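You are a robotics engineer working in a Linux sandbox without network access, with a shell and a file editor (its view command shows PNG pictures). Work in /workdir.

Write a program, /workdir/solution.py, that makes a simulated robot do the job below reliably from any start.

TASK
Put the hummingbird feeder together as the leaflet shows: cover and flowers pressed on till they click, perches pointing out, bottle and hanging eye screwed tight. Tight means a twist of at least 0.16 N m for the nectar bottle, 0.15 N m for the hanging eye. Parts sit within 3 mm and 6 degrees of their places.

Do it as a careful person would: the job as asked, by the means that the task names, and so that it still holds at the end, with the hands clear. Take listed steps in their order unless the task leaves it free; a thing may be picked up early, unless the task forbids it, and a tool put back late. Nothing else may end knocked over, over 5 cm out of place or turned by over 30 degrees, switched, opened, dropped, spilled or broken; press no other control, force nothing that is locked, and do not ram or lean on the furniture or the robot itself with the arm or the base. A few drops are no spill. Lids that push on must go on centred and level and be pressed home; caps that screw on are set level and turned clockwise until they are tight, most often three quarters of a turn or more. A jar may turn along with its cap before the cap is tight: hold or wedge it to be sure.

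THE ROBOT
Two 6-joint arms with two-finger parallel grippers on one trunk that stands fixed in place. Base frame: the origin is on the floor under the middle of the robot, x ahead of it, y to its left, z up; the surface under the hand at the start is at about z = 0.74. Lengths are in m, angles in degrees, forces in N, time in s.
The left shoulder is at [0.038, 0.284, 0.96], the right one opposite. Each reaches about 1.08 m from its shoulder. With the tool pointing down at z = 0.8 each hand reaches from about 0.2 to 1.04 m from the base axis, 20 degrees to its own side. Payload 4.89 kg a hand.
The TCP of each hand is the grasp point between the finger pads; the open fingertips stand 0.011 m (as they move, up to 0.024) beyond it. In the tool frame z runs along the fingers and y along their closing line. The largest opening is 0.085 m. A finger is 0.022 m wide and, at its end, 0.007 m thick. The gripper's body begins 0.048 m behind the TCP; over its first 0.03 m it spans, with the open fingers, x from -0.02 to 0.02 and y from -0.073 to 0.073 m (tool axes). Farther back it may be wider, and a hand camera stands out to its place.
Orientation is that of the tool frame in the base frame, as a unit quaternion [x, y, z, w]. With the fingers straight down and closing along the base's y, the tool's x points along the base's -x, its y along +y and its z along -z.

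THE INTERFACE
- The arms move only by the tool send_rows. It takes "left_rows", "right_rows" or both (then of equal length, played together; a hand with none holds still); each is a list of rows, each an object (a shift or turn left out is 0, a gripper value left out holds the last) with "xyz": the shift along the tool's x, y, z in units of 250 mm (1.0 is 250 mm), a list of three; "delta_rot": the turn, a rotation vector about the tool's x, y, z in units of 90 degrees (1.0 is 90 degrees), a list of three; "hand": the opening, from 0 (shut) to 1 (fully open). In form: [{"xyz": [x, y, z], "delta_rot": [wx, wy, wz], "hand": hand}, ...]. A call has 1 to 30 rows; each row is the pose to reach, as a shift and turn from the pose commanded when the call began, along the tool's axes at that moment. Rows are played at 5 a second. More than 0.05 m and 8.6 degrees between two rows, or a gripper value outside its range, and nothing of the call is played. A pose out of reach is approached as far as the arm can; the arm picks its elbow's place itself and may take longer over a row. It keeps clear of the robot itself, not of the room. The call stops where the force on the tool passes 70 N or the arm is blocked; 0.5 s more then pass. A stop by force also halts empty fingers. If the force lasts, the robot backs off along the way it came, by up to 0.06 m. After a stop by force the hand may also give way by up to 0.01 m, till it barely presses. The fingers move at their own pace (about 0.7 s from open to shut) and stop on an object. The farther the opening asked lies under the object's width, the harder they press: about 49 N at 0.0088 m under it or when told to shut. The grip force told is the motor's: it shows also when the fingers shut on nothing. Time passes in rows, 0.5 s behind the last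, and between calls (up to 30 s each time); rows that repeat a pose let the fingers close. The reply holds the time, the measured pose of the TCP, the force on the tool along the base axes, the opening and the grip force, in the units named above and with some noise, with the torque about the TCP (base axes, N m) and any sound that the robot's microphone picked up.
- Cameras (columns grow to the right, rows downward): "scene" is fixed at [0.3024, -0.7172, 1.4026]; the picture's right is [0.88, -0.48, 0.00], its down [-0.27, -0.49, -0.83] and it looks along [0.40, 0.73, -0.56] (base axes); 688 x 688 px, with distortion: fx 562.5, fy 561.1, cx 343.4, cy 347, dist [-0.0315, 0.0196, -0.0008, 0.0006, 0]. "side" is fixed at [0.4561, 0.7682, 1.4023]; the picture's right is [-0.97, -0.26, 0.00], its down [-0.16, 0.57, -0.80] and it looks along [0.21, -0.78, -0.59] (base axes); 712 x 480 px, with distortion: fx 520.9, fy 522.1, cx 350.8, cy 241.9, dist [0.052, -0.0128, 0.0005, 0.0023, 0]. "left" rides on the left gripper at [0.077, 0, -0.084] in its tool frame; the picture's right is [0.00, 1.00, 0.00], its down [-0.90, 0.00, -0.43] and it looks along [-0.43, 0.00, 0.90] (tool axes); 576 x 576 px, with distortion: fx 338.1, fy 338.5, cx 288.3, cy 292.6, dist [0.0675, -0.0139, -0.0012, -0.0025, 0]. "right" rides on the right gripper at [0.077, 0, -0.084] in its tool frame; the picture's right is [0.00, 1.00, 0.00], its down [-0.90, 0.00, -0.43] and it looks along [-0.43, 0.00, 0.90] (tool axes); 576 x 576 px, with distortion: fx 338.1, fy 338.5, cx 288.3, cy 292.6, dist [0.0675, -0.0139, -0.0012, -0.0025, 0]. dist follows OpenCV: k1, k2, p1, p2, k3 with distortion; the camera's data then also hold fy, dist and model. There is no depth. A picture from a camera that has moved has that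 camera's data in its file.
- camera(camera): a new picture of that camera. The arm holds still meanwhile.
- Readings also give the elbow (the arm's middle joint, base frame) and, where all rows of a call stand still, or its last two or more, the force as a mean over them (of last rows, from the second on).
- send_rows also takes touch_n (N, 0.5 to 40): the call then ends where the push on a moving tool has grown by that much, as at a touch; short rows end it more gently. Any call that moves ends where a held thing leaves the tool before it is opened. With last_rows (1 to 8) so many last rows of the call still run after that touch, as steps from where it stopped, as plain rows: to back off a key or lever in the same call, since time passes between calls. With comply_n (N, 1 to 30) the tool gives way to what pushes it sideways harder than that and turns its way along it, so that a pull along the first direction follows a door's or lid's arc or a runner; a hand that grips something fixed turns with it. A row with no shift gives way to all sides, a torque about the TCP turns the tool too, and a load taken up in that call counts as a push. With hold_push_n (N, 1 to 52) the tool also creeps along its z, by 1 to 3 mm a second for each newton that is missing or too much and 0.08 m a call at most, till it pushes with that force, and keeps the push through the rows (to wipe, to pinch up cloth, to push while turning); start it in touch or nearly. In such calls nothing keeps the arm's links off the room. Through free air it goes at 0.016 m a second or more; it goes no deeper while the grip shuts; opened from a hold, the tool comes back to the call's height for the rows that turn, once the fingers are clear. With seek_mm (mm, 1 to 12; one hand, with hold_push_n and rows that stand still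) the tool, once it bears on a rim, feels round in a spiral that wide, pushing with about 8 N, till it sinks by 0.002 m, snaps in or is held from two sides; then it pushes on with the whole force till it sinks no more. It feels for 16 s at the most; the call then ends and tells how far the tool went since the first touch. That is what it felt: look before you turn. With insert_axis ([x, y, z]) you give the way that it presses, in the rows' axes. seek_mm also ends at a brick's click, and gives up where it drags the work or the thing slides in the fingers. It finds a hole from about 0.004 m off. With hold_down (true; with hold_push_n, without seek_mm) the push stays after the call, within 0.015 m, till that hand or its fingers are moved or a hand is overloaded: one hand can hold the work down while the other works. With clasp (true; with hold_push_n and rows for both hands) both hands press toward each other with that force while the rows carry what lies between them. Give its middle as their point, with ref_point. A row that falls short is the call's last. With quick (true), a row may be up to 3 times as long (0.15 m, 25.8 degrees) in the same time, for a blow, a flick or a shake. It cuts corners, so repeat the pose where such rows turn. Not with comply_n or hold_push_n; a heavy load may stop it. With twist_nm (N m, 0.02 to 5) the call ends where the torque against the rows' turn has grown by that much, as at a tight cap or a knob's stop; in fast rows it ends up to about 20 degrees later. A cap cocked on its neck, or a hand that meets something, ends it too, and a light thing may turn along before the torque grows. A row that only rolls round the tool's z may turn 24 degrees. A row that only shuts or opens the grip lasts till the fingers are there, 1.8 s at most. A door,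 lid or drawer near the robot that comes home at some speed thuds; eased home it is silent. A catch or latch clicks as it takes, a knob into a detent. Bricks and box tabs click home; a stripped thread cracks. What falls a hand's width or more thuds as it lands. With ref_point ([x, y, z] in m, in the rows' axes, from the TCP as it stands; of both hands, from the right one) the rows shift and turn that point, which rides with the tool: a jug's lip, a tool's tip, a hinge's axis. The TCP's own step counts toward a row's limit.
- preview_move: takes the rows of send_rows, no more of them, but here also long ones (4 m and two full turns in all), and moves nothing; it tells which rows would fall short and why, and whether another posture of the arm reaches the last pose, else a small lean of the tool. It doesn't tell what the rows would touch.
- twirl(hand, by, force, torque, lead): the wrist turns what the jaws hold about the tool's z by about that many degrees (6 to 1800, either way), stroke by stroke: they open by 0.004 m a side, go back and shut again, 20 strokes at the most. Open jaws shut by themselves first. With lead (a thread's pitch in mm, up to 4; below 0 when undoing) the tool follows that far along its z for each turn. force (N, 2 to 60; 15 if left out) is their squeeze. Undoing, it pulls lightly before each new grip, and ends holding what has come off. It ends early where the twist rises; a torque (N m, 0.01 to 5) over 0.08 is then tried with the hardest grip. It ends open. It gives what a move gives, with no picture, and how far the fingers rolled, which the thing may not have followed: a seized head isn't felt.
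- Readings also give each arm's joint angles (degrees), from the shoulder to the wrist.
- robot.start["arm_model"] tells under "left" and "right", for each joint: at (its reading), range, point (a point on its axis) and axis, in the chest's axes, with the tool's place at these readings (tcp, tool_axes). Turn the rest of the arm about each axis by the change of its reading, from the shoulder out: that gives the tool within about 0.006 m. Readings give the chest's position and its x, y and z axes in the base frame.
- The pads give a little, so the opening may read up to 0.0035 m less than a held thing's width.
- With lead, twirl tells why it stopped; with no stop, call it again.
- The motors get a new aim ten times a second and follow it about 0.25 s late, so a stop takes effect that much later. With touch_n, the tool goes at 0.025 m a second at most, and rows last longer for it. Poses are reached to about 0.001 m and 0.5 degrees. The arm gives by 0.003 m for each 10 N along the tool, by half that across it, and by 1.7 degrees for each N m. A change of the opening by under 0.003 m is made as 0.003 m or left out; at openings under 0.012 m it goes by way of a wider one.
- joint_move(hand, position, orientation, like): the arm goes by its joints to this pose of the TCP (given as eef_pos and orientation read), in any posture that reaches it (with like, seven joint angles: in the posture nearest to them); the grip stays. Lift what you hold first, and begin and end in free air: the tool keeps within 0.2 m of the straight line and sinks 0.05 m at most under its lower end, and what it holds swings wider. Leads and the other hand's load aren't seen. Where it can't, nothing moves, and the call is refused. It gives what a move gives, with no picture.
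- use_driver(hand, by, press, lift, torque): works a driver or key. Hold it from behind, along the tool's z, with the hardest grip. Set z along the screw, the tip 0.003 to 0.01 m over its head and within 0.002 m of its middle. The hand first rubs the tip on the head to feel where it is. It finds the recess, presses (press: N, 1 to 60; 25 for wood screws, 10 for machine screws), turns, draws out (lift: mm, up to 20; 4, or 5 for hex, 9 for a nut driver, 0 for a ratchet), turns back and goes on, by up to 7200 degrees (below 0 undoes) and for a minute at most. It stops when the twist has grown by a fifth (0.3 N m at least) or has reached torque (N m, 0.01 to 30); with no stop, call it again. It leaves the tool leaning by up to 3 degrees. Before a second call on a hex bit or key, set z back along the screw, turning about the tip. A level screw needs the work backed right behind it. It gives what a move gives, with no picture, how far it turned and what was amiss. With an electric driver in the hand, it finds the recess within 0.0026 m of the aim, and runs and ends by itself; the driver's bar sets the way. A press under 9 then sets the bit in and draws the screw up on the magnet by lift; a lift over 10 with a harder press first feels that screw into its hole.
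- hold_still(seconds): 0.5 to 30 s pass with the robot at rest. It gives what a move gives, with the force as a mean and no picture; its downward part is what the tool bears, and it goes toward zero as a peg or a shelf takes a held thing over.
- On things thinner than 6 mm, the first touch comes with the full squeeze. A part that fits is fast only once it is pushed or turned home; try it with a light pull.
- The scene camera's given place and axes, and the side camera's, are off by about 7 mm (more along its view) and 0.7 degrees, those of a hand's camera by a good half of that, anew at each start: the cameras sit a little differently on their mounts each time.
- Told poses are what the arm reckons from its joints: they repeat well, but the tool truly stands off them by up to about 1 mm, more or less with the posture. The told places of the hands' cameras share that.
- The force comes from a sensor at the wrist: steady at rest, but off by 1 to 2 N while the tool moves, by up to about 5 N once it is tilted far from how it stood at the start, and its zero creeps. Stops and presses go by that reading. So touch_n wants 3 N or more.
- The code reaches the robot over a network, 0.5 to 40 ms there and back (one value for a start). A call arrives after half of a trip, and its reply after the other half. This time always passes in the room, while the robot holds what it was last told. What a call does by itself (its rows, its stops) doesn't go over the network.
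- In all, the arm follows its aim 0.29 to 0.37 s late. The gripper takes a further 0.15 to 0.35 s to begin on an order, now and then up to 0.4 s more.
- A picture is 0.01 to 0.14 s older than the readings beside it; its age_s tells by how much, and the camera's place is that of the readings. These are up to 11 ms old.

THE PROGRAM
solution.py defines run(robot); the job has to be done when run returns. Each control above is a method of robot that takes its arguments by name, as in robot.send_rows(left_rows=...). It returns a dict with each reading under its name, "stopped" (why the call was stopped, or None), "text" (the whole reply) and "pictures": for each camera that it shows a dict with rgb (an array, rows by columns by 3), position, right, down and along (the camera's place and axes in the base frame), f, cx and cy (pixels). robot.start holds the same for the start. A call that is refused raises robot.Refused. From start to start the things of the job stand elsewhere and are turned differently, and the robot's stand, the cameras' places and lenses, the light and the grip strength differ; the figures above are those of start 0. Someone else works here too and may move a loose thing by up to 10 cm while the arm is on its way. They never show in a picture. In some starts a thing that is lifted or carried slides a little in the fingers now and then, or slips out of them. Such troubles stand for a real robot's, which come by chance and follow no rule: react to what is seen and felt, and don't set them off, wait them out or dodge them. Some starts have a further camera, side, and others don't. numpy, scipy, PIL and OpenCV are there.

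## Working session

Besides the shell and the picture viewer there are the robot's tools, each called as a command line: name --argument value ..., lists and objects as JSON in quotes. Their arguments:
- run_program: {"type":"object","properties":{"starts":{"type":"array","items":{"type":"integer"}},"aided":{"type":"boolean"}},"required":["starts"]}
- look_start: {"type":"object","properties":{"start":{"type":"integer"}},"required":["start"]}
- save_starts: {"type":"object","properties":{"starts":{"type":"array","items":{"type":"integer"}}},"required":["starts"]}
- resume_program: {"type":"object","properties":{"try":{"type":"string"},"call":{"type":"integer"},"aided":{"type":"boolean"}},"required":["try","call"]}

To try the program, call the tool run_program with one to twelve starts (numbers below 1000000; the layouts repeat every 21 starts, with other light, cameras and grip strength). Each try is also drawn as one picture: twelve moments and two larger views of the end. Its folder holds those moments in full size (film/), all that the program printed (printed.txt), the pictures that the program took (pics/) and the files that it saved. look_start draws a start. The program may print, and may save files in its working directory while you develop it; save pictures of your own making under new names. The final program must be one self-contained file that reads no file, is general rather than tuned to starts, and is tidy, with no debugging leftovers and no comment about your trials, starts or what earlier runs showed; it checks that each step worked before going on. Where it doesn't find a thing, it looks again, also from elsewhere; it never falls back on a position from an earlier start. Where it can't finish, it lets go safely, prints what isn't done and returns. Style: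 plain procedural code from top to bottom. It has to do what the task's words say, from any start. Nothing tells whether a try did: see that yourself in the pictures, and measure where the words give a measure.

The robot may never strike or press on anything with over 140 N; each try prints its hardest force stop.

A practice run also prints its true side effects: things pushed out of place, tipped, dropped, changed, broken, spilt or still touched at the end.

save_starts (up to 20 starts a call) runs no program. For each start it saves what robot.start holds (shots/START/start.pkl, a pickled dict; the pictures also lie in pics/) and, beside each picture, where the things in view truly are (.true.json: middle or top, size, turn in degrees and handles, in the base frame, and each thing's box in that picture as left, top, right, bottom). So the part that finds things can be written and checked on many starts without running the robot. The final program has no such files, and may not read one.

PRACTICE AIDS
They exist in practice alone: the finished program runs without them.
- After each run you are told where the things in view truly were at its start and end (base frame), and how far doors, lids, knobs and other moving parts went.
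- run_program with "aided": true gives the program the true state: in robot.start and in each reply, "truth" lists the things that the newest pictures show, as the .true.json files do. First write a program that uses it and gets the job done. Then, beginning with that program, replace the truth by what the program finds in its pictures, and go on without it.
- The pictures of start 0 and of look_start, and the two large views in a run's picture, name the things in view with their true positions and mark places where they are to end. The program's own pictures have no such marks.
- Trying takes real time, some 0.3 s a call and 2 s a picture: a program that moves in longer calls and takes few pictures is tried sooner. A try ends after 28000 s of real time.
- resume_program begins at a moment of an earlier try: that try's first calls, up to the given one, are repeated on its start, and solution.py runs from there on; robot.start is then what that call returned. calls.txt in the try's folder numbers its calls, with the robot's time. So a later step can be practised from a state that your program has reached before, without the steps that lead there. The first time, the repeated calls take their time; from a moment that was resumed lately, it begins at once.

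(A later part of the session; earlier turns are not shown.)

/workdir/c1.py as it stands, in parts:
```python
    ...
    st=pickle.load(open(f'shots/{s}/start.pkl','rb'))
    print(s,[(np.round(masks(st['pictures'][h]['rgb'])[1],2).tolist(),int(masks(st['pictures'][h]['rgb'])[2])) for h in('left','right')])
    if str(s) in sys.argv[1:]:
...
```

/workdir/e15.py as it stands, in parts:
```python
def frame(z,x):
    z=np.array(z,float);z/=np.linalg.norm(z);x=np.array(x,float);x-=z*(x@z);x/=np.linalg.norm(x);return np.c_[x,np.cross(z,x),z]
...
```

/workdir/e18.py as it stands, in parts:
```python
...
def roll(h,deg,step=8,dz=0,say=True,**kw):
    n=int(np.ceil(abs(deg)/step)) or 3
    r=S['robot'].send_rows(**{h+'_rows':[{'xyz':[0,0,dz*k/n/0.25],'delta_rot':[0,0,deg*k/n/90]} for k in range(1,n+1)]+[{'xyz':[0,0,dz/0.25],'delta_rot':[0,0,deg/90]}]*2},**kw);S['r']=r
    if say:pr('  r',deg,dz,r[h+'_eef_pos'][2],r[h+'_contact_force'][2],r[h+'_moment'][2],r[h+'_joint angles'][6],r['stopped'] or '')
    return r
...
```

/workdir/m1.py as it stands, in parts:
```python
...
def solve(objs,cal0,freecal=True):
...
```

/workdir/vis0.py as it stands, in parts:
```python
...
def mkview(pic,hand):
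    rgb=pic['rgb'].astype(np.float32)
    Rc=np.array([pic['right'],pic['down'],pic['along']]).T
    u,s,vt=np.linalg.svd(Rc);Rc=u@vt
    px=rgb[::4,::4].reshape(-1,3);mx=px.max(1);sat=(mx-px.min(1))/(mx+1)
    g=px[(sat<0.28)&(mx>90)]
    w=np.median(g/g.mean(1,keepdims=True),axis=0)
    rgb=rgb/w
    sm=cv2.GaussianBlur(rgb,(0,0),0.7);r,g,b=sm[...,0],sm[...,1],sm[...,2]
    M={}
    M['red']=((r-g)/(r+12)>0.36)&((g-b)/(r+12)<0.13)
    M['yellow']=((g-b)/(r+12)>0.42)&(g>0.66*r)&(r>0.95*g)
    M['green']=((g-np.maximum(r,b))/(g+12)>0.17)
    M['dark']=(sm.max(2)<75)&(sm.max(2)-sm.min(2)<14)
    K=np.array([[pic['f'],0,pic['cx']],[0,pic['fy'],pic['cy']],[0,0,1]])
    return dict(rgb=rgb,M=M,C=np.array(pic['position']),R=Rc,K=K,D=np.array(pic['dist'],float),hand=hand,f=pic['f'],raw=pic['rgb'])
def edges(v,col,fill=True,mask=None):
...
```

```bash
mkdir -p /workdir/src; cd /workdir/src; cat > a_shapes.py <<'EOF'
"""Puts the hummingbird feeder together with two arms.

The hand cameras pick the parts out by colour and fit their shapes to the outlines. Each part is
gripped in the least awkward way that clears its neighbours, passed to the other hand where it has
to be turned upright, measured in the fingers and lowered onto its seat by touch. Then it is pressed
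till it clicks or screwed till it is tight, and looked at before the next part is begun.

Poses are 4 x 4 matrices in the base frame. Lengths are in mm and angles in degrees.
"""
import cv2
import numpy as np
from numpy.linalg import inv, norm
from scipy.ndimage import map_coordinates
from scipy.optimize import lsq_linear
from scipy.spatial import ConvexHull, cKDTree
from scipy.spatial.transform import Rotation

TABLE = 740.0
HANDS = ("left", "right")
OTHER = {"left": "right", "right": "left"}
SIDE = {"left": 1, "right": -1}
WIDE = 85.0

world = {}   # the robot, its last reply, the arms' models and the cameras' mounts
things = []  # what is known to stand on the table, to sit on the feeder or to be in a hand
held = {}    # hand: the thing in it


# ---------------------------------------------------------------- poses

def shift(x=0.0, y=0.0, z=0.0):
    pose = np.eye(4)
    pose[:3, 3] = x, y, z
    return pose


def turn(x=0.0, y=0.0, z=0.0):
    """The pose of a rotation vector."""
    pose = np.eye(4)
    pose[:3, :3] = cv2.Rodrigues(np.radians([x, y, z]))[0]
    return pose


def turn_of(pose):
    return np.degrees(Rotation.from_matrix(pose[:3, :3]).as_rotvec())


def turn_onto(start, end):
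    """The least turn that takes one direction into another."""
    axis = np.cross(start, end)
    angle = np.degrees(np.arctan2(norm(axis), np.dot(start, end)))
    return turn(*angle * axis / norm(axis)) if norm(axis) > 1e-9 else turn(y=angle)


def about(point, motion):
    return shift(*point) @ motion @ shift(*-np.asarray(point))


def placed(pose, points):
    return points @ pose[:3, :3].T + pose[:3, 3]


def angle_between(first, second):
    return np.degrees(np.arccos(np.clip(np.dot(first, second) / norm(first) / norm(second), -1, 1)))


def between(start, end, step=45.0, angle=8.0):
    """Evenly spaced poses that lead from start to end."""
    way, swing = end[:3, 3] - start[:3, 3], turn_of(inv(start) @ end)
    count = int(np.ceil(max(norm(way) / step, norm(swing) / angle, 1)))
    return [shift(*way * k / count) @ start @ turn(*swing * k / count) for k in range(1, count + 1)]


UP = np.array([0.0, 0.0, 1.0])
DOWN = turn(y=180)


# ---------------------------------------------------------------- the parts

def lathe(profile, x=0.0, sides=48):
    angles = np.arange(sides) * 2 * np.pi / sides
    return np.vstack([np.c_[x + r * np.cos(angles), r * np.sin(angles), np.full(sides, z)] for r, z in profile])


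def box(x0, x1, y0, y1, z0, z1):
    return np.array([[x, y, z] for x in (x0, x1) for y in (y0, y1) for z in (z0, z1)], float)


def rod(start, end, radius, sides=12):
    way = np.subtract(end, start)
    return placed(shift(*start) @ turn_onto(UP, way), lathe([(radius, 0), (radius, norm(way))], sides=sides))


def around(piece, count):
    return [placed(turn(z=360 * k / count), piece) for k in range(count)]


def skin(pieces, spacing=4.0):
    """Points all over the surface of convex pieces."""
    points = []
    for piece in pieces:
        faces = np.unique(ConvexHull(piece).equations.round(4), axis=0)
        axes = [np.linspace(a, b, int((b - a) / spacing) + 2) for a, b in zip(piece.min(0), piece.max(0))]
        grid = np.stack(np.meshgrid(*axes), -1).reshape(-1, 3)
        heights = grid @ faces[:, :3].T + faces[:, 3]
        near = np.abs(heights.max(1)) < spacing / 2
        points += [piece, (grid - heights.max(1)[:, None] * faces[heights.argmax(1), :3])[near]]
    return np.vstack(points)


# A shape is a set of convex pieces for each of its colours, the main colour first. Its origin lies
# under its axis, and z points up as the part sits in the finished feeder.
BASIN = lathe([(52, 0), (60, 8), (60, 28)], sides=72)
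COVER = [lathe([(63, 0), (63, 11), (62, 12)], sides=72), lathe([(19, 12), (19, 28)], sides=24),
         *around(box(55, 77.4, -7, 7, 0, 12), 4)]
SHAPES = {
    "basin": {"red": [BASIN]},
    "cover": {"red": COVER},
    "base": {"red": [BASIN] + [piece + 19 * UP for piece in COVER]},
    "flower": {"yellow": [lathe([(3.7, 0), (3.7, 9)], sides=12), lathe([(6.5, 9), (6.5, 19.8), (4.9, 22.3)], sides=16),
                          *around(lathe([(5, 9), (5, 11)], x=7.9, sides=16), 5)]},
    "perch": {"green": [box(-4, 4, -4, 4, 0, 12),
                        np.vstack([box(-5, 5, -5, 5, 12, 28), box(-6, 6, -5, 5, 13, 27), box(-5, 5, -6, 6, 13, 27)]),
                        rod((0, 0, 18.2), (14.3, 0, 18.2), 2.5), rod((14.3, 0, 18.2), (38, 0, 3), 2.5),
                        rod((38, -20, 3), (38, 20, 3), 3)]},
    "bottle": {"pink": [lathe([(15, 0), (15, 20)], sides=24),
                        lathe([(15, 18), (28, 34), (28, 102), (25, 107), (18, 110)], sides=32)],
               "red": [lathe([(16.8, 110), (16.8, 114)], sides=32)],
               "brass": [lathe([(3, 114), (3, 126)], sides=8)]},
    "moat": {"red": [lathe([(20, 0), (27, 16)])]},
    "eye": {"green": [lathe([(8, 0), (8, 17)], sides=24), rod((0, -4, 30), (0, 4, 30), 14.3, sides=32)]},
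    "flower holder": {"wood": [box(-92, 92, -20, 20, 0, 14)]},
    "bottle holder": {"wood": [box(-38, 38, -38, 38, 0, 10), lathe([(11, 10), (11, 26)], sides=12)]},
}
COLOUR = {kind: next(iter(shape)) for kind, shape in SHAPES.items()}
SKIN = {kind: skin(sum(shape.values(), [])) for kind, shape in SHAPES.items()}
MIDDLE = {kind: (points.min(0) + points.max(0)) / 2 for kind, points in SKIN.items()}

# The ways a thing can lie: its own direction that then points down, and the turn after which it looks alike.
LIES = {
    "basin": [((0, 0, -1), 1)],
    "cover": [((0, 0, -1), 90)],
    "base": [((0, 0, -1), 90)],
    "flower": [((0, 0, -1), 72), ((-0.66, 0, -0.75), 360), ((-0.87, 0, 0.5), 360), ((0, 0, 1), 72)],
    "perch": [((0, 0, -1), 360), ((0.56, 0, 0.83), 360), ((-0.32, 0.95, 0), 360), ((-0.32, -0.95, 0), 360),
              ((0, 0.84, 0.54), 360), ((0, -0.84, 0.54), 360), ((-1, 0, 0), 360)],
    "bottle": [((1, 0, 0), 360), ((0, 0, -1), 1)],
    "moat": [((0, 0, -1), 1), ((0, 0, 1), 1)],
    "eye": [((0, 0.99, 0.14), 360), ((0, 0, -1), 180)],
    "flower holder": [((0, 0, -1), 180)],
    "bottle holder": [((0, 0, -1), 90)],
}

# Where the parts sit, from the middle of the basin's foot.
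QUARTERS = [turn(z=yaw) for yaw in (0, 90, 180, 270)]
SEATS = {
    "cover": [shift(z=19)],
    "flower": [quarter @ shift(45, 0, 24) for quarter in QUARTERS],
    "perch": [quarter @ shift(70, 0, 19) for quarter in QUARTERS],
    "bottle": [shift(z=31)],
    "moat": [shift(z=145)],
    "eye": [shift(z=148)],
}
# A part's height over its seat when it meets the rim, and when it has gone in as far as it goes freely.
ENTRY = {"cover": (9, 2), "flower": (8, 1), "perch": (12, 0), "bottle": (16, 6), "moat": (12, 0), "eye": (9, 4.5)}
TIGHT = 0.22  # N m, with room over what the bottle and the eye ask for

# Ways to pinch a part: width, the height that the pads stay over, how far the tips go past the axis
# when they come from the side, the pinch's distance from the axis, turns about the axis, leans from it.
ALL_ROUND = range(0, 360, 15)
LEANS = (0, -15, 15, -30, 30, -45, 45)
PINCHES = {
    "basin": [(3, 12, 11, 58.5, ALL_ROUND, LEANS)],
    "cover": [(38, 14, 11, 0, ALL_ROUND, LEANS)],
    "flower": [(12.8, 12.3, 11, 0, ALL_ROUND, LEANS)],
    "perch": [(12, 15, 11, 0, (0, 180), LEANS), (12, 22, 11, 0, (90, 270), LEANS)],
    "bottle": [(56, 72, 11, 0, ALL_ROUND, (0,))],
    "moat": [(54, 4, 11, 0, ALL_ROUND, LEANS)],
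    "eye": [(8, 21, 11, 0, (0, 180), (0,))],
}
# Pinches of the lower end, which leave the top free for the other hand. The pads stay under the height.
SIDEWAYS = [sign * lean for sign in (1, -1) for lean in (60, 75, 90, 105, 120)]
LOW_PINCHES = {
    "flower": [(7.4, 7.5, 5, 0, ALL_ROUND, (0, -30, 30, -60, 60, -75, 75, -90, 90))],
    "perch": [(8, 10.5, 4, 0, (0, 90, 180, 270), range(-90, 91, 15))],
    "bottle": [(56, 60, 14, 0, ALL_ROUND, SIDEWAYS)],
    "eye": [(16, 15, 5, 0, ALL_ROUND, SIDEWAYS + [-45, 45, -98, 98])],
}


def middle_of(kind, pose):
    return placed(pose, MIDDLE[kind])


def loose(kind):
    return [thing for thing in things if thing["kind"] == kind and "seat" not in thing and "grip" not in thing]


def mounted(kind):
    return [thing for thing in things if thing["kind"] == kind and "seat" in thing]


def forget(thing):
    things[:] = [other for other in things if other is not thing]


def set_pose(thing, pose):
    """Notes a thing's place; what sits on the feeder goes with its base."""
    thing["pose"] = pose
    if thing["kind"] == "base":
        for other in things:
            if "seat" in other:
                other["pose"] = pose @ other["seat"]


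EOF
cat > b_arm.py <<'EOF'
# ---------------------------------------------------------------- the hands and arms

def fingertip(opening):
    """How far the fingertips stand beyond the TCP."""
    return np.sqrt(57.15 ** 2 - (opening / 2 - 5.3) ** 2) - 32.4


def hand_boxes(opening):
    """Boxes round the pad, finger, links, body and camera, for the tool's side with positive y."""
    tip, half = fingertip(opening), opening / 2
    return np.array([[-11, 11, half, half + 7.5, tip - 19, tip],
                     [-11, 11, half, half + 17, tip - 37, tip - 19],
                     [-20, 20, 0, half + 31, -48, tip - 37],
                     [-38, 38, 0, max(half + 31, 60), -140, -48],
                     [38, 102, 0, 26, -128, -72]])


def hand_points(opening, count=2):
    grids = [np.meshgrid(*[np.linspace(a, b, count) for a, b in part.reshape(3, 2)]) for part in hand_boxes(opening)]
    points = np.vstack([np.stack(grid, -1).reshape(-1, 3) for grid in grids])
    return np.vstack([points, points * (1, -1, 1)])


def hand_gap(tool, boxes, points):
    """The least distance between the hand's boxes and points."""
    local = placed(inv(tool), points)
    local[:, 1] = np.abs(local[:, 1])
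    outside = np.maximum(np.maximum(boxes[:, None, 0::2] - local, local - boxes[:, None, 1::2]), 0)
    return np.sqrt((outside ** 2).sum(2).min())


def arm_pose(hand, angles):
    """The tool's pose and the joints' places and axes for six joint angles."""
    model = world["arms"][hand]
    pose, points, axes = world["chest"], [], []
    for angle, at, point, axis in zip(angles, model["at"], model["point"], model["axis"]):
        points.append(placed(pose, point))
        axes.append(pose[:3, :3] @ axis)
        pose = pose @ about(point, turn(*axis * (angle - at)))
    return pose @ model["tool"], np.array(points), np.array(axes)


def arm_angles(hand, tool):
    """Joint angles that reach a pose with some room to their limits, or None."""
    model = world["arms"][hand]
    angles = model["at"].copy()
    for _ in range(30):
        pose, points, axes = arm_pose(hand, angles)
        error = np.r_[tool[:3, 3] - pose[:3, 3], 300 * np.radians(turn_of(tool @ inv(pose)))]
        if norm(error) < 0.5:
            angles[5] = (angles[5] + 180) % 360 - 180
            room = np.minimum(angles - model["range"][:, 0], model["range"][:, 1] - angles)
            return angles if room.min() > 6 and room[2] > 14 and 20 < angles[4] < 160 else None
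        slopes = np.vstack([np.cross(axes, pose[:3, 3] - points).T, 300 * axes.T])
        step = np.degrees(slopes.T @ np.linalg.solve(slopes @ slopes.T + 100 * np.eye(6), error))
        angles += step / max(1, np.abs(step[:5]).max() / 25)
        angles[2] = max(angles[2], 8)
    return None


def outward(hand, point):
    """The level direction from the arm's first joint to a point."""
    way = (point - placed(world["chest"], world["arms"][hand]["point"][0])) * (1, 1, 0)
    return way / norm(way)


def tool_of(hand):
    pose = shift(*1000 * np.array(world["reply"][hand + "_eef_pos"]))
    pose[:3, :3] = Rotation.from_quat(world["reply"][hand + "_orientation"]).as_matrix()
    return pose


def angles_of(hand):
    return np.delete(world["reply"][hand + "_joint angles"], 2)


def opening_of(hand):
    return 1000 * world["reply"][hand + "_gripper_width"]


def load_on(hand):
    """The upward force on the tool and the twist about the upright."""
    return np.array([world["reply"][hand + "_contact_force"][2], world["reply"][hand + "_moment"][2]])


def send(hand, poses, opening=None, **options):
    """Moves the tool through poses, counted from where it is measured. Tells whether it got through."""
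    for first in range(0, len(poses), 30):
        rows, start = [], inv(poses[first - 1] if first else tool_of(hand))
        for pose in poses[first:first + 30]:
            rows.append({"xyz": list((start @ pose)[:3, 3] / 250), "delta_rot": list(turn_of(start @ pose) / 90)})
            if opening is not None:
                rows[-1]["hand"] = float(np.clip(opening / WIDE, 0, 1))
        reply = world["reply"] = world["robot"].send_rows(**{hand + "_rows": rows}, **options)
        world["clicked"] |= any("heard" in line and ("snap" in line or "click" in line)
                                for line in reply["text"].splitlines())
        if hand in held:
            held[hand]["pose"] = tool_of(hand) @ held[hand]["grip"]
        if reply["stopped"]:
            return False
    return True


def move(hand, goal, opening=None, step=45.0, **options):
    """Moves the tool in a straight line and lets it settle."""
    return send(hand, between(tool_of(hand), goal, step) + [goal], opening, **options)


def set_fingers(hand, opening):
    send(hand, [tool_of(hand)] * 2, opening)
    return opening_of(hand)


def shortfall(hand, tool):
    """How far the hand, with what it holds, hangs under the height at which it clears everything."""
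    points = hand_points(0)
    if hand in held:
        points = np.vstack([points, placed(held[hand]["grip"], SKIN[held[hand]["kind"]])])
    tops = [placed(thing["pose"], SKIN[thing["kind"]])[:, 2].max() for thing in things if "seat" in thing]
    return max(0.0, max([TABLE + 55] + tops) + 20 - placed(tool, points)[:, 2].min())


def overhead(hand, tool):
    """The pose over this one that clears everything, drawn in toward the arm as far as reach demands."""
    raised = shift(z=shortfall(hand, tool)) @ tool
    for pull in range(0, 161, 20):
        pose = shift(*-pull * outward(hand, tool[:3, 3])) @ raised
        angles = arm_angles(hand, pose)
        if angles is not None:
            return pose, angles
    return raised, None


def travel(hand, goal, opening=None):
    """Goes up, across with each joint turning evenly, and down to the goal."""
    start = tool_of(hand)
    if norm(goal[:3, 3] - start[:3, 3]) < 25 and norm(turn_of(inv(start) @ goal)) < 10:
        return move(hand, goal, opening)
    (first, first_angles), (last, last_angles) = overhead(hand, start), overhead(hand, goal)
    if last_angles is None:
        return False
    if first_angles is None:
        first_angles = angles_of(hand)
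    count = len(between(first, last)) + int(abs(last_angles[5] - first_angles[5]) // 180) * 20
    across = [arm_pose(hand, angles)[0] for angles in np.linspace(first_angles, last_angles, count + 2)[1:-1]]
    poses = [start]
    for pose in [first] + [shift(z=shortfall(hand, pose)) @ pose for pose in across] + [last, goal]:
        if not np.allclose(pose, poses[-1], atol=1e-4):
            poses += between(poses[-1], pose, 48.0, 8.4)
    return send(hand, poses[1:] + [goal], opening)


def park(hand):
    travel(hand, shift(480, 400 * SIDE[hand], 1020) @ DOWN)


EOF
cat > c_see.py <<'EOF'
# ---------------------------------------------------------------- seeing

def read_picture(hand, picture, tool, opening):
    """Undoes the lens and the colour cast, and marks the parts' colours and what the fingers hide."""
    focal, centre = picture["f"], np.array([picture["cx"], picture["cy"]])
    lens = np.array([[focal, 0, centre[0]], [0, picture["fy"], centre[1]], [0, 0, 1]])
    plain = np.array([[focal, 0, centre[0]], [0, focal, centre[1]], [0, 0, 1]])
    rgb = cv2.undistort(picture["rgb"], lens, np.array(picture["dist"], float), None, plain).astype(np.float32)
    sample = rgb[::4, ::4].reshape(-1, 3)
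    grey = sample[(sample.max(1) > 90) & (np.ptp(sample, axis=1) < 0.28 * sample.max(1))]
    rgb /= np.median(grey / grey.mean(1, keepdims=True), axis=0)
    smooth = cv2.GaussianBlur(rgb, (0, 0), 0.7)
    r, g, b = np.moveaxis(smooth, 2, 0)
    rosy, warm = (r - g) / (r + 12), (g - b) / (r + 12)
    masks = {"green": (g - np.maximum(r, b)) / (g + 12) > 0.17,
             "yellow": (warm > 0.42) & (g > 0.66 * r) & (r > 0.95 * g),
             "red": (rosy > 0.36) & (warm < 0.13)}
    masks["pink"] = (rosy > 0.05) & (warm < 0.3 * rosy) & ~masks["red"]
    masks["wood"] = (rosy > 0.1) & (warm > 0.15) & ~masks["yellow"]
    for colour, mask in masks.items():
        mask = mask.astype(np.uint8)
        if colour in ("pink", "wood"):
            mask = cv2.morphologyEx(cv2.medianBlur(mask, 5), cv2.MORPH_OPEN, np.ones((4, 4), np.uint8), anchor=(1, 1))
        borders = cv2.findContours(mask, cv2.RETR_EXTERNAL, cv2.CHAIN_APPROX_NONE)[0]
        masks[colour] = cv2.drawContours(mask, borders, -1, 1, cv2.FILLED) > 0
    view = {"hand": hand, "camera": camera_pose(picture), "tool": tool, "focal": focal, "centre": centre,
            "rgb": rgb, "masks": masks}
    tip, half = fingertip(opening), opening / 2
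    pad = box(-12, 12, half - 0.5, half + 9, tip - 40, tip + 1)
    pads = paint(outlines(view, [pad, pad * (1, -1, 1)], tool), rgb.shape[:2])
    dark = (smooth.max(2) < 75) & (np.ptp(smooth, axis=2) < 14)
    view["hidden"] = (cv2.dilate((dark | pads).astype(np.uint8), np.ones((3, 3), np.uint8)) > 0)
    covered = view["hidden"].copy()
    view["edges"] = {}
    for colour, mask in masks.items():
        view["edges"][colour] = find_edges(rgb, mask, covered)
        covered |= mask
    view["covered"] = covered
    return view


def camera_pose(picture):
    pose = shift(*1000 * np.array(picture["position"]))
    pose[:3, :3] = Rotation.from_matrix(np.array([picture["right"], picture["down"], picture["along"]]).T).as_matrix()
    return pose


def look(hand):
    picture = world["robot"].camera(camera=hand)["pictures"][hand]
    return read_picture(hand, picture, tool_of(hand), opening_of(hand))


def find_edges(rgb, mask, covered):
    """Points on a mask's border, to a fraction of a pixel, with their outward directions."""
    borders = cv2.findContours(mask.astype(np.uint8), cv2.RETR_EXTERNAL, cv2.CHAIN_APPROX_NONE)[0]
    points = np.vstack([np.zeros((0, 2), int)] + [border[::2, 0] for border in borders if len(border) > 20])
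    soft = cv2.GaussianBlur(mask.astype(np.float32), (0, 0), 1.5)
    normals = -np.stack([cv2.Sobel(soft, cv2.CV_32F, *order)[points[:, 1], points[:, 0]]
                         for order in ((1, 0), (0, 1))], 1)
    normals /= norm(normals, axis=1, keepdims=True) + 1e-9
    probes = points[:, None] + np.arange(-2, 3.1, 0.5)[:, None] * normals[:, None]
    colours = np.stack([map_coordinates(rgb[..., k], probes[..., ::-1].T, order=1, mode="nearest").T
                        for k in range(3)], 2)
    contrast = colours[:, :1] - colours[:, -1:]
    share = ((colours - colours[:, -1:]) * contrast).sum(2) / ((contrast ** 2).sum(2) + 1e-6)
    points = points + (np.clip(share, 0, 1).sum(1, keepdims=True) / 2 - 2.25) * normals
    column, row = np.clip(np.round(probes[:, -1]).astype(int), 0, len(mask) - 1).T
    keep = (points.min(1) > 4) & (points.max(1) < len(mask) - 5) & ~(mask | covered)[row, column]
    return points[keep], normals[keep]


def camera_of(view):
    return view["camera"] @ world["mount error"][view["hand"]]


def project(view, points):
    local = placed(inv(camera_of(view)), points)
    return view["centre"] + view["focal"] * local[..., :2] / np.maximum(local[..., 2:], 20)


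def on_level(view, pixel, height):
    """The point at a height that a pixel shows."""
    camera = camera_of(view)
    ray = camera[:3, :3] @ np.r_[(pixel - view["centre"]) / view["focal"], 1]
    return camera[:3, 3] + ray * (height - camera[2, 3]) / min(ray[2], -1e-3)


def outlines(view, pieces, pose):
    return [cv2.convexHull(project(view, placed(pose, piece)).astype(np.float32))[:, 0] for piece in pieces]


def paint(polygons, size, corner=(0, 0), scale=1.0):
    """The pixels whose middles lie within any of the convex polygons."""
    fine = np.zeros((3 * size[0], 3 * size[1]), np.uint8)
    for polygon in polygons:
        cv2.fillConvexPoly(fine, np.round(((polygon - corner) * scale * 3 + 1) * 16).astype(np.int32), 1, shift=4)
    return fine[1::3, 1::3] > 0


def stencil(view, kind, pose, scale=1.0):
    """A thing's silhouette and a band round it, with the picture's pixel at their corner."""
    polygons = outlines(view, SHAPES[kind][COLOUR[kind]], pose)
    low, high = np.vstack(polygons).min(0), np.vstack(polygons).max(0)
    band = int(np.clip(round(0.07 * (high - low).max() * scale), 2, 6))
    corner = np.floor(low - (band + 1) / scale)
    size = np.ceil((high - corner) * scale).astype(int)[::-1] + band + 2
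    inside = paint(polygons, size, corner, scale)
    wider = cv2.dilate(inside.astype(np.uint8), cv2.getStructuringElement(cv2.MORPH_ELLIPSE, (2 * band + 1,) * 2))
    return inside, (wider > 0) & ~inside, corner


def cut_out(image, corner, size, scale=1.0, border=0.0):
    if scale < 1:
        image = cv2.blur(image.astype(np.float32), (int(0.5 / scale) * 2 + 1,) * 2)
    mapping = np.array([[scale, 0, -scale * corner[0]], [0, scale, -scale * corner[1]]])
    return cv2.warpAffine(image.astype(np.float32), mapping, (int(size[1]), int(size[0])), borderValue=border)


def in_sight(view, kind, pose):
    local = placed(inv(camera_of(view)), middle_of(kind, pose))
    return 40 < local[2] and norm(local) < 560 and np.abs(local[:2]).max() < 0.85 * local[2]


def likeness(views, kind, pose):
    """How well the pictures show a thing at a pose (1 at best), and in how many it would be seen."""
    scores, weights = [0.0], [1e-6]
    for view in views:
        if in_sight(view, kind, pose):
            inside, band, corner = stencil(view, kind, pose)
            own = cut_out(view["masks"][COLOUR[kind]], corner, inside.shape) > 0
            shown = own | (cut_out(view["covered"], corner, inside.shape, border=1.0) == 0)
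            unhidden = own | (cut_out(view["hidden"], corner, inside.shape, border=1.0) == 0)
            if shown[inside].mean() > 0.35 and unhidden[band].any():
                scores.append(own[inside & shown].mean() - own[band & unhidden].mean())
                weights.append(shown[inside].mean())
    return np.average(scores, weights=weights), sum(weights)


def outline_gaps(view, colour, pieces, pose, gate):
    """For the edges near a shape's outline: their distance from it, its normal and its point in space."""
    corners = [placed(pose, piece) for piece in pieces]
    pixels = [project(view, piece) for piece in corners]
    edges, normals = view["edges"][colour]
    near = ((edges > np.vstack(pixels).min(0) - gate) & (edges < np.vstack(pixels).max(0) + gate)).all(1)
    edges, normals = edges[near], normals[near]
    gaps, across, points = np.full(len(edges), np.inf), np.zeros((len(edges), 2)), np.zeros((len(edges), 3))
    for corner, pixel in zip(corners, pixels):
        starts = cv2.convexHull(pixel.astype(np.float32), returnPoints=False)[:, 0]
        ends = np.roll(starts, -1)
        sides = pixel[ends] - pixel[starts]
        lengths = norm(sides, axis=1) + 1e-9
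        out = sides[:, ::-1] * (1, -1) / lengths[:, None]
        heights = np.where(lengths > 1e-3, edges @ out.T - (out * pixel[starts]).sum(1), -np.inf)
        nearer = heights.max(1) < gaps
        k = heights.argmax(1)[nearer]
        share = np.clip(((edges[nearer] - pixel[starts[k]]) * sides[k]).sum(1) / lengths[k] ** 2, 0, 1)[:, None]
        gaps[nearer], across[nearer] = heights.max(1)[nearer], out[k]
        points[nearer] = (1 - share) * corner[starts[k]] + share * corner[ends[k]]
    keep = (np.abs(gaps) < gate) & ((across * normals).sum(1) > 0.5)
    return gaps[keep], across[keep], points[keep]


def fit(views, kind, pose, spread, axes=np.eye(3), calibrate=False):
    """Moves a shape till its outlines lie on the pictures' edges.

    spread tells how far it may be off along and about the axes. The outlines may also swell a
    little, as blur makes them. With calibrate, the camera's place on its mount is found as well.
    """
    views = [view for view in views if in_sight(view, kind, pose)]
    firmness = 1 / np.r_[spread, 0.5, [4] * 3, [0.5] * 3][:13 if calibrate else 7]
    total = np.zeros(len(firmness))
    for gate in (14, 14, 10, 7, 5, 3, 3, 2, 2):
        middle = middle_of(kind, pose)
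        rows, wanted = [np.diag(firmness)], [-firmness * total]
        for view in views:
            camera = camera_of(view)
            for colour in SHAPES[kind].keys() & view["edges"].keys():
                gaps, across, points = outline_gaps(view, colour, SHAPES[kind][colour], pose, gate)
                local = placed(inv(camera), points)
                pull = np.c_[across, -(across * local[:, :2]).sum(1) / local[:, 2]] * view["focal"] / local[:, 2:]
                force = pull @ camera[:3, :3].T
                slopes = np.c_[force @ axes, np.radians(np.cross(points - middle, force)) @ axes, np.ones(len(gaps)),
                               -pull, -np.radians(np.cross(local, pull))][:, :len(total)]
                weights = (1 - (gaps / gate) ** 2) / max(1.0, gate / 3) * (0.3 if colour == "pink" else 1.0)
                rows.append(slopes * weights[:, None])
                wanted.append((gaps - total[6]) * weights)
        step = np.linalg.lstsq(np.vstack(rows), np.concatenate(wanted), rcond=None)[0]
        total += step
        pose = shift(*axes @ step[:3]) @ about(middle, turn(*axes @ step[3:6])) @ pose
        if calibrate:
            hand = views[0]["hand"]
            world["mount error"][hand] = world["mount error"][hand] @ shift(*step[7:10]) @ turn(*step[10:])
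    return pose


FLAT = (30, 30, 0.2, 0.2, 0.2, 30)   # the spread of a thing that lies flat on its support
LEANING = (30, 30, 6, 12, 12, 30)    # and of one that may lean on another


def lying(kind, down, yaw, point, level):
    """The pose of a thing that lies on a level with its middle over a point."""
    pose = turn(z=yaw) @ turn_onto(down, -UP)
    middle = middle_of(kind, pose)
    return shift(point[0] - middle[0], point[1] - middle[1], level - placed(pose, SKIN[kind])[:, 2].min()) @ pose


def settle(views, kind, pose):
    """Fits a thing as lying flat or, where several pictures show that clearly better, as leaning."""
    pose = fit(views, kind, pose, FLAT)
    score, seen = likeness(views, kind, pose)
    if seen > 1.2 and score < 0.85 and kind not in ("basin", "base"):
        leaning = fit(views, kind, pose, LEANING)
        better = likeness(views, kind, leaning)[0]
        if better > score + 0.05 and placed(leaning, SKIN[kind])[:, 2].min() > TABLE - 2.5:
            return leaning, better - 0.04
    return pose, score


def guesses(view, kind, blob, fresh, level):
    """For each way to lie and each turn, the place in a blob where a thing's silhouette matches best."""
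    spot = np.array([blob[0] + blob[2] / 2, blob[1] + blob[3] / 2])
    span = np.ptp(SKIN[kind], axis=0).max() * view["focal"] / norm(on_level(view, spot, level) - camera_of(view)[:3, 3])
    if fresh[blob[1]:blob[1] + blob[3], blob[0]:blob[0] + blob[2]].sum() < 0.04 * span ** 2:
        return []
    scale = min(1.0, 48 / span)
    corner, size = blob[:2] - span, np.ceil((blob[[3, 2]] + 2 * span) * scale)
    own = cut_out(fresh, corner, size, scale)
    signs = own - (1 - cut_out(view["covered"], corner, size, scale, border=1.0))
    found = []
    for down, period in LIES[kind]:
        for yaw in range(0, period, 15):
            height = middle_of(kind, lying(kind, down, 0, (0, 0), level))[2]
            pose = lying(kind, down, yaw, on_level(view, spot, height), level)
            inside, band, origin = stencil(view, kind, pose, scale)
            if (np.array(inside.shape) <= size).all():
                match = (cv2.matchTemplate(signs, inside.astype(np.float32), cv2.TM_CCORR) / inside.sum()
                         - cv2.matchTemplate(own, band.astype(np.float32), cv2.TM_CCORR) / band.sum())
                _, score, _, best = cv2.minMaxLoc(match)
                point = on_level(view, spot + corner + np.array(best) / scale - origin, height)
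                found.append((score, kind, lying(kind, down, yaw, point, level)))
    return found


def on_table(point):
    return 470 < point[0] < 1100 and abs(point[1]) < 600


def identify(view, views, colour, blob, fresh):
    """The thing that explains a blob of colour best in all the pictures, or None."""
    point = on_level(view, blob[:2] + blob[2:4] / 2, TABLE + 12)
    if not on_table(point) or norm(point - camera_of(view)[:3, 3]) > 520:
        return None
    kinds = [kind for kind in world["kinds"] if COLOUR[kind] == colour]
    found = [guess for kind in kinds for guess in guesses(view, kind, blob, fresh, TABLE)]
    if any(norm((point - base["pose"][:3, 3])[:2]) < 90 for base in loose("base")):
        found += [guess for kind in kinds if kind in ("flower", "perch", "eye")
                  for guess in guesses(view, kind, blob, fresh, TABLE + 31)]
    tried, best = [], {"score": 0.55}
    for score, kind, pose in sorted(found, key=lambda guess: -guess[0]):
        if score < 0.1 or len(tried) == 6:
            break
        if all(kind != other or abs(pose[2, 3] - at[2, 3]) > 1 or norm(turn_of(inv(at) @ pose)) > 35
               for other, at in tried):
            tried.append((kind, pose))
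            pose, score = settle(views, kind, fit([view], kind, pose, FLAT))
            score -= 0.02 * (pose[2, 2] < 0.99)
            if score > best["score"] and likeness(views, kind, pose)[1] > 0.55:
                best = {"kind": kind, "pose": pose, "score": score}
    return best if "kind" in best else None


def unexplained(view, colour):
    """The pixels of a colour that belong to no known thing."""
    polygons = [polygon for thing in things if colour in SHAPES[thing["kind"]]
                and placed(inv(camera_of(view)), thing["pose"][:3, 3])[2] > 60
                for polygon in outlines(view, SHAPES[thing["kind"]][colour], thing["pose"])]
    known = cv2.dilate(paint(polygons, view["hidden"].shape).astype(np.uint8), np.ones((7, 7), np.uint8))
    return view["masks"][colour] & (known == 0)


def take_stock(views):
    """Brings the list of things up to date: follows those that moved a little, drops those that are gone, adds new ones."""
    for thing in [thing for kind in world["kinds"] for thing in loose(kind)]:
        score, seen = likeness(views, thing["kind"], thing["pose"])
        if seen > 0.55 and score < 0.75:
            pose, score = settle(views, thing["kind"], thing["pose"])
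            if score > 0.5:
                set_pose(thing, pose)
            else:
                forget(thing)
    for view in views:
        for colour in view["masks"]:
            for blob in cv2.connectedComponentsWithStats(unexplained(view, colour).astype(np.uint8))[2][1:]:
                while blob[4] > 60:
                    thing = identify(view, views, colour, blob, unexplained(view, colour))
                    if thing is None or not add(thing):
                        break


def add(thing):
    """Lists a newly seen thing, unless it is one that is listed there already."""
    middle = middle_of(thing["kind"], thing["pose"])
    if any(COLOUR[other["kind"]] == COLOUR[thing["kind"]] and norm(middle_of(other["kind"], other["pose"]) - middle) < 18
           for other in things):
        return False
    if thing["kind"] == "base":
        for other in loose("base"):
            forget(other)
        thing["pose"] = max((thing["pose"] @ quarter for quarter in QUARTERS), key=lambda pose: pose[:3, 0] @ world["heading"])
    things.append(thing)
    set_pose(thing, thing["pose"])
    return True


def facing(hand, orientation, point, distance, spot=(0, -0.23)):
    """The pose, turned like orientation and high enough, whose camera has a point at a spot of its picture."""
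    ray = orientation[:3, :3] @ world["mount"][:3, :3] @ np.r_[spot, 1] / norm(np.r_[spot, 1])
    pose = shift(*point - ray * distance - placed(orientation, world["mount"][:3, 3])) @ orientation
    return shift(*ray * shortfall(hand, pose) / min(ray[2], -0.5)) @ pose


def look_at(hand, point, distance, yaw=0, spot=(0, -0.23), least_lean=0):
    """Takes a picture of a point, with the tool leaning outward as far as reach demands. Gives a list of views."""
    for lean in range(least_lean, 51, 10):
        orientation = turn(*lean * np.cross(outward(hand, point), UP)) @ turn(z=yaw) @ DOWN
        pose = facing(hand, orientation, point, distance, spot)
        if arm_angles(hand, pose) is not None:
            return [look(hand)] if travel(hand, pose, None if hand in held else WIDE) else []
    return []


EOF
```

```text
(no output)
```

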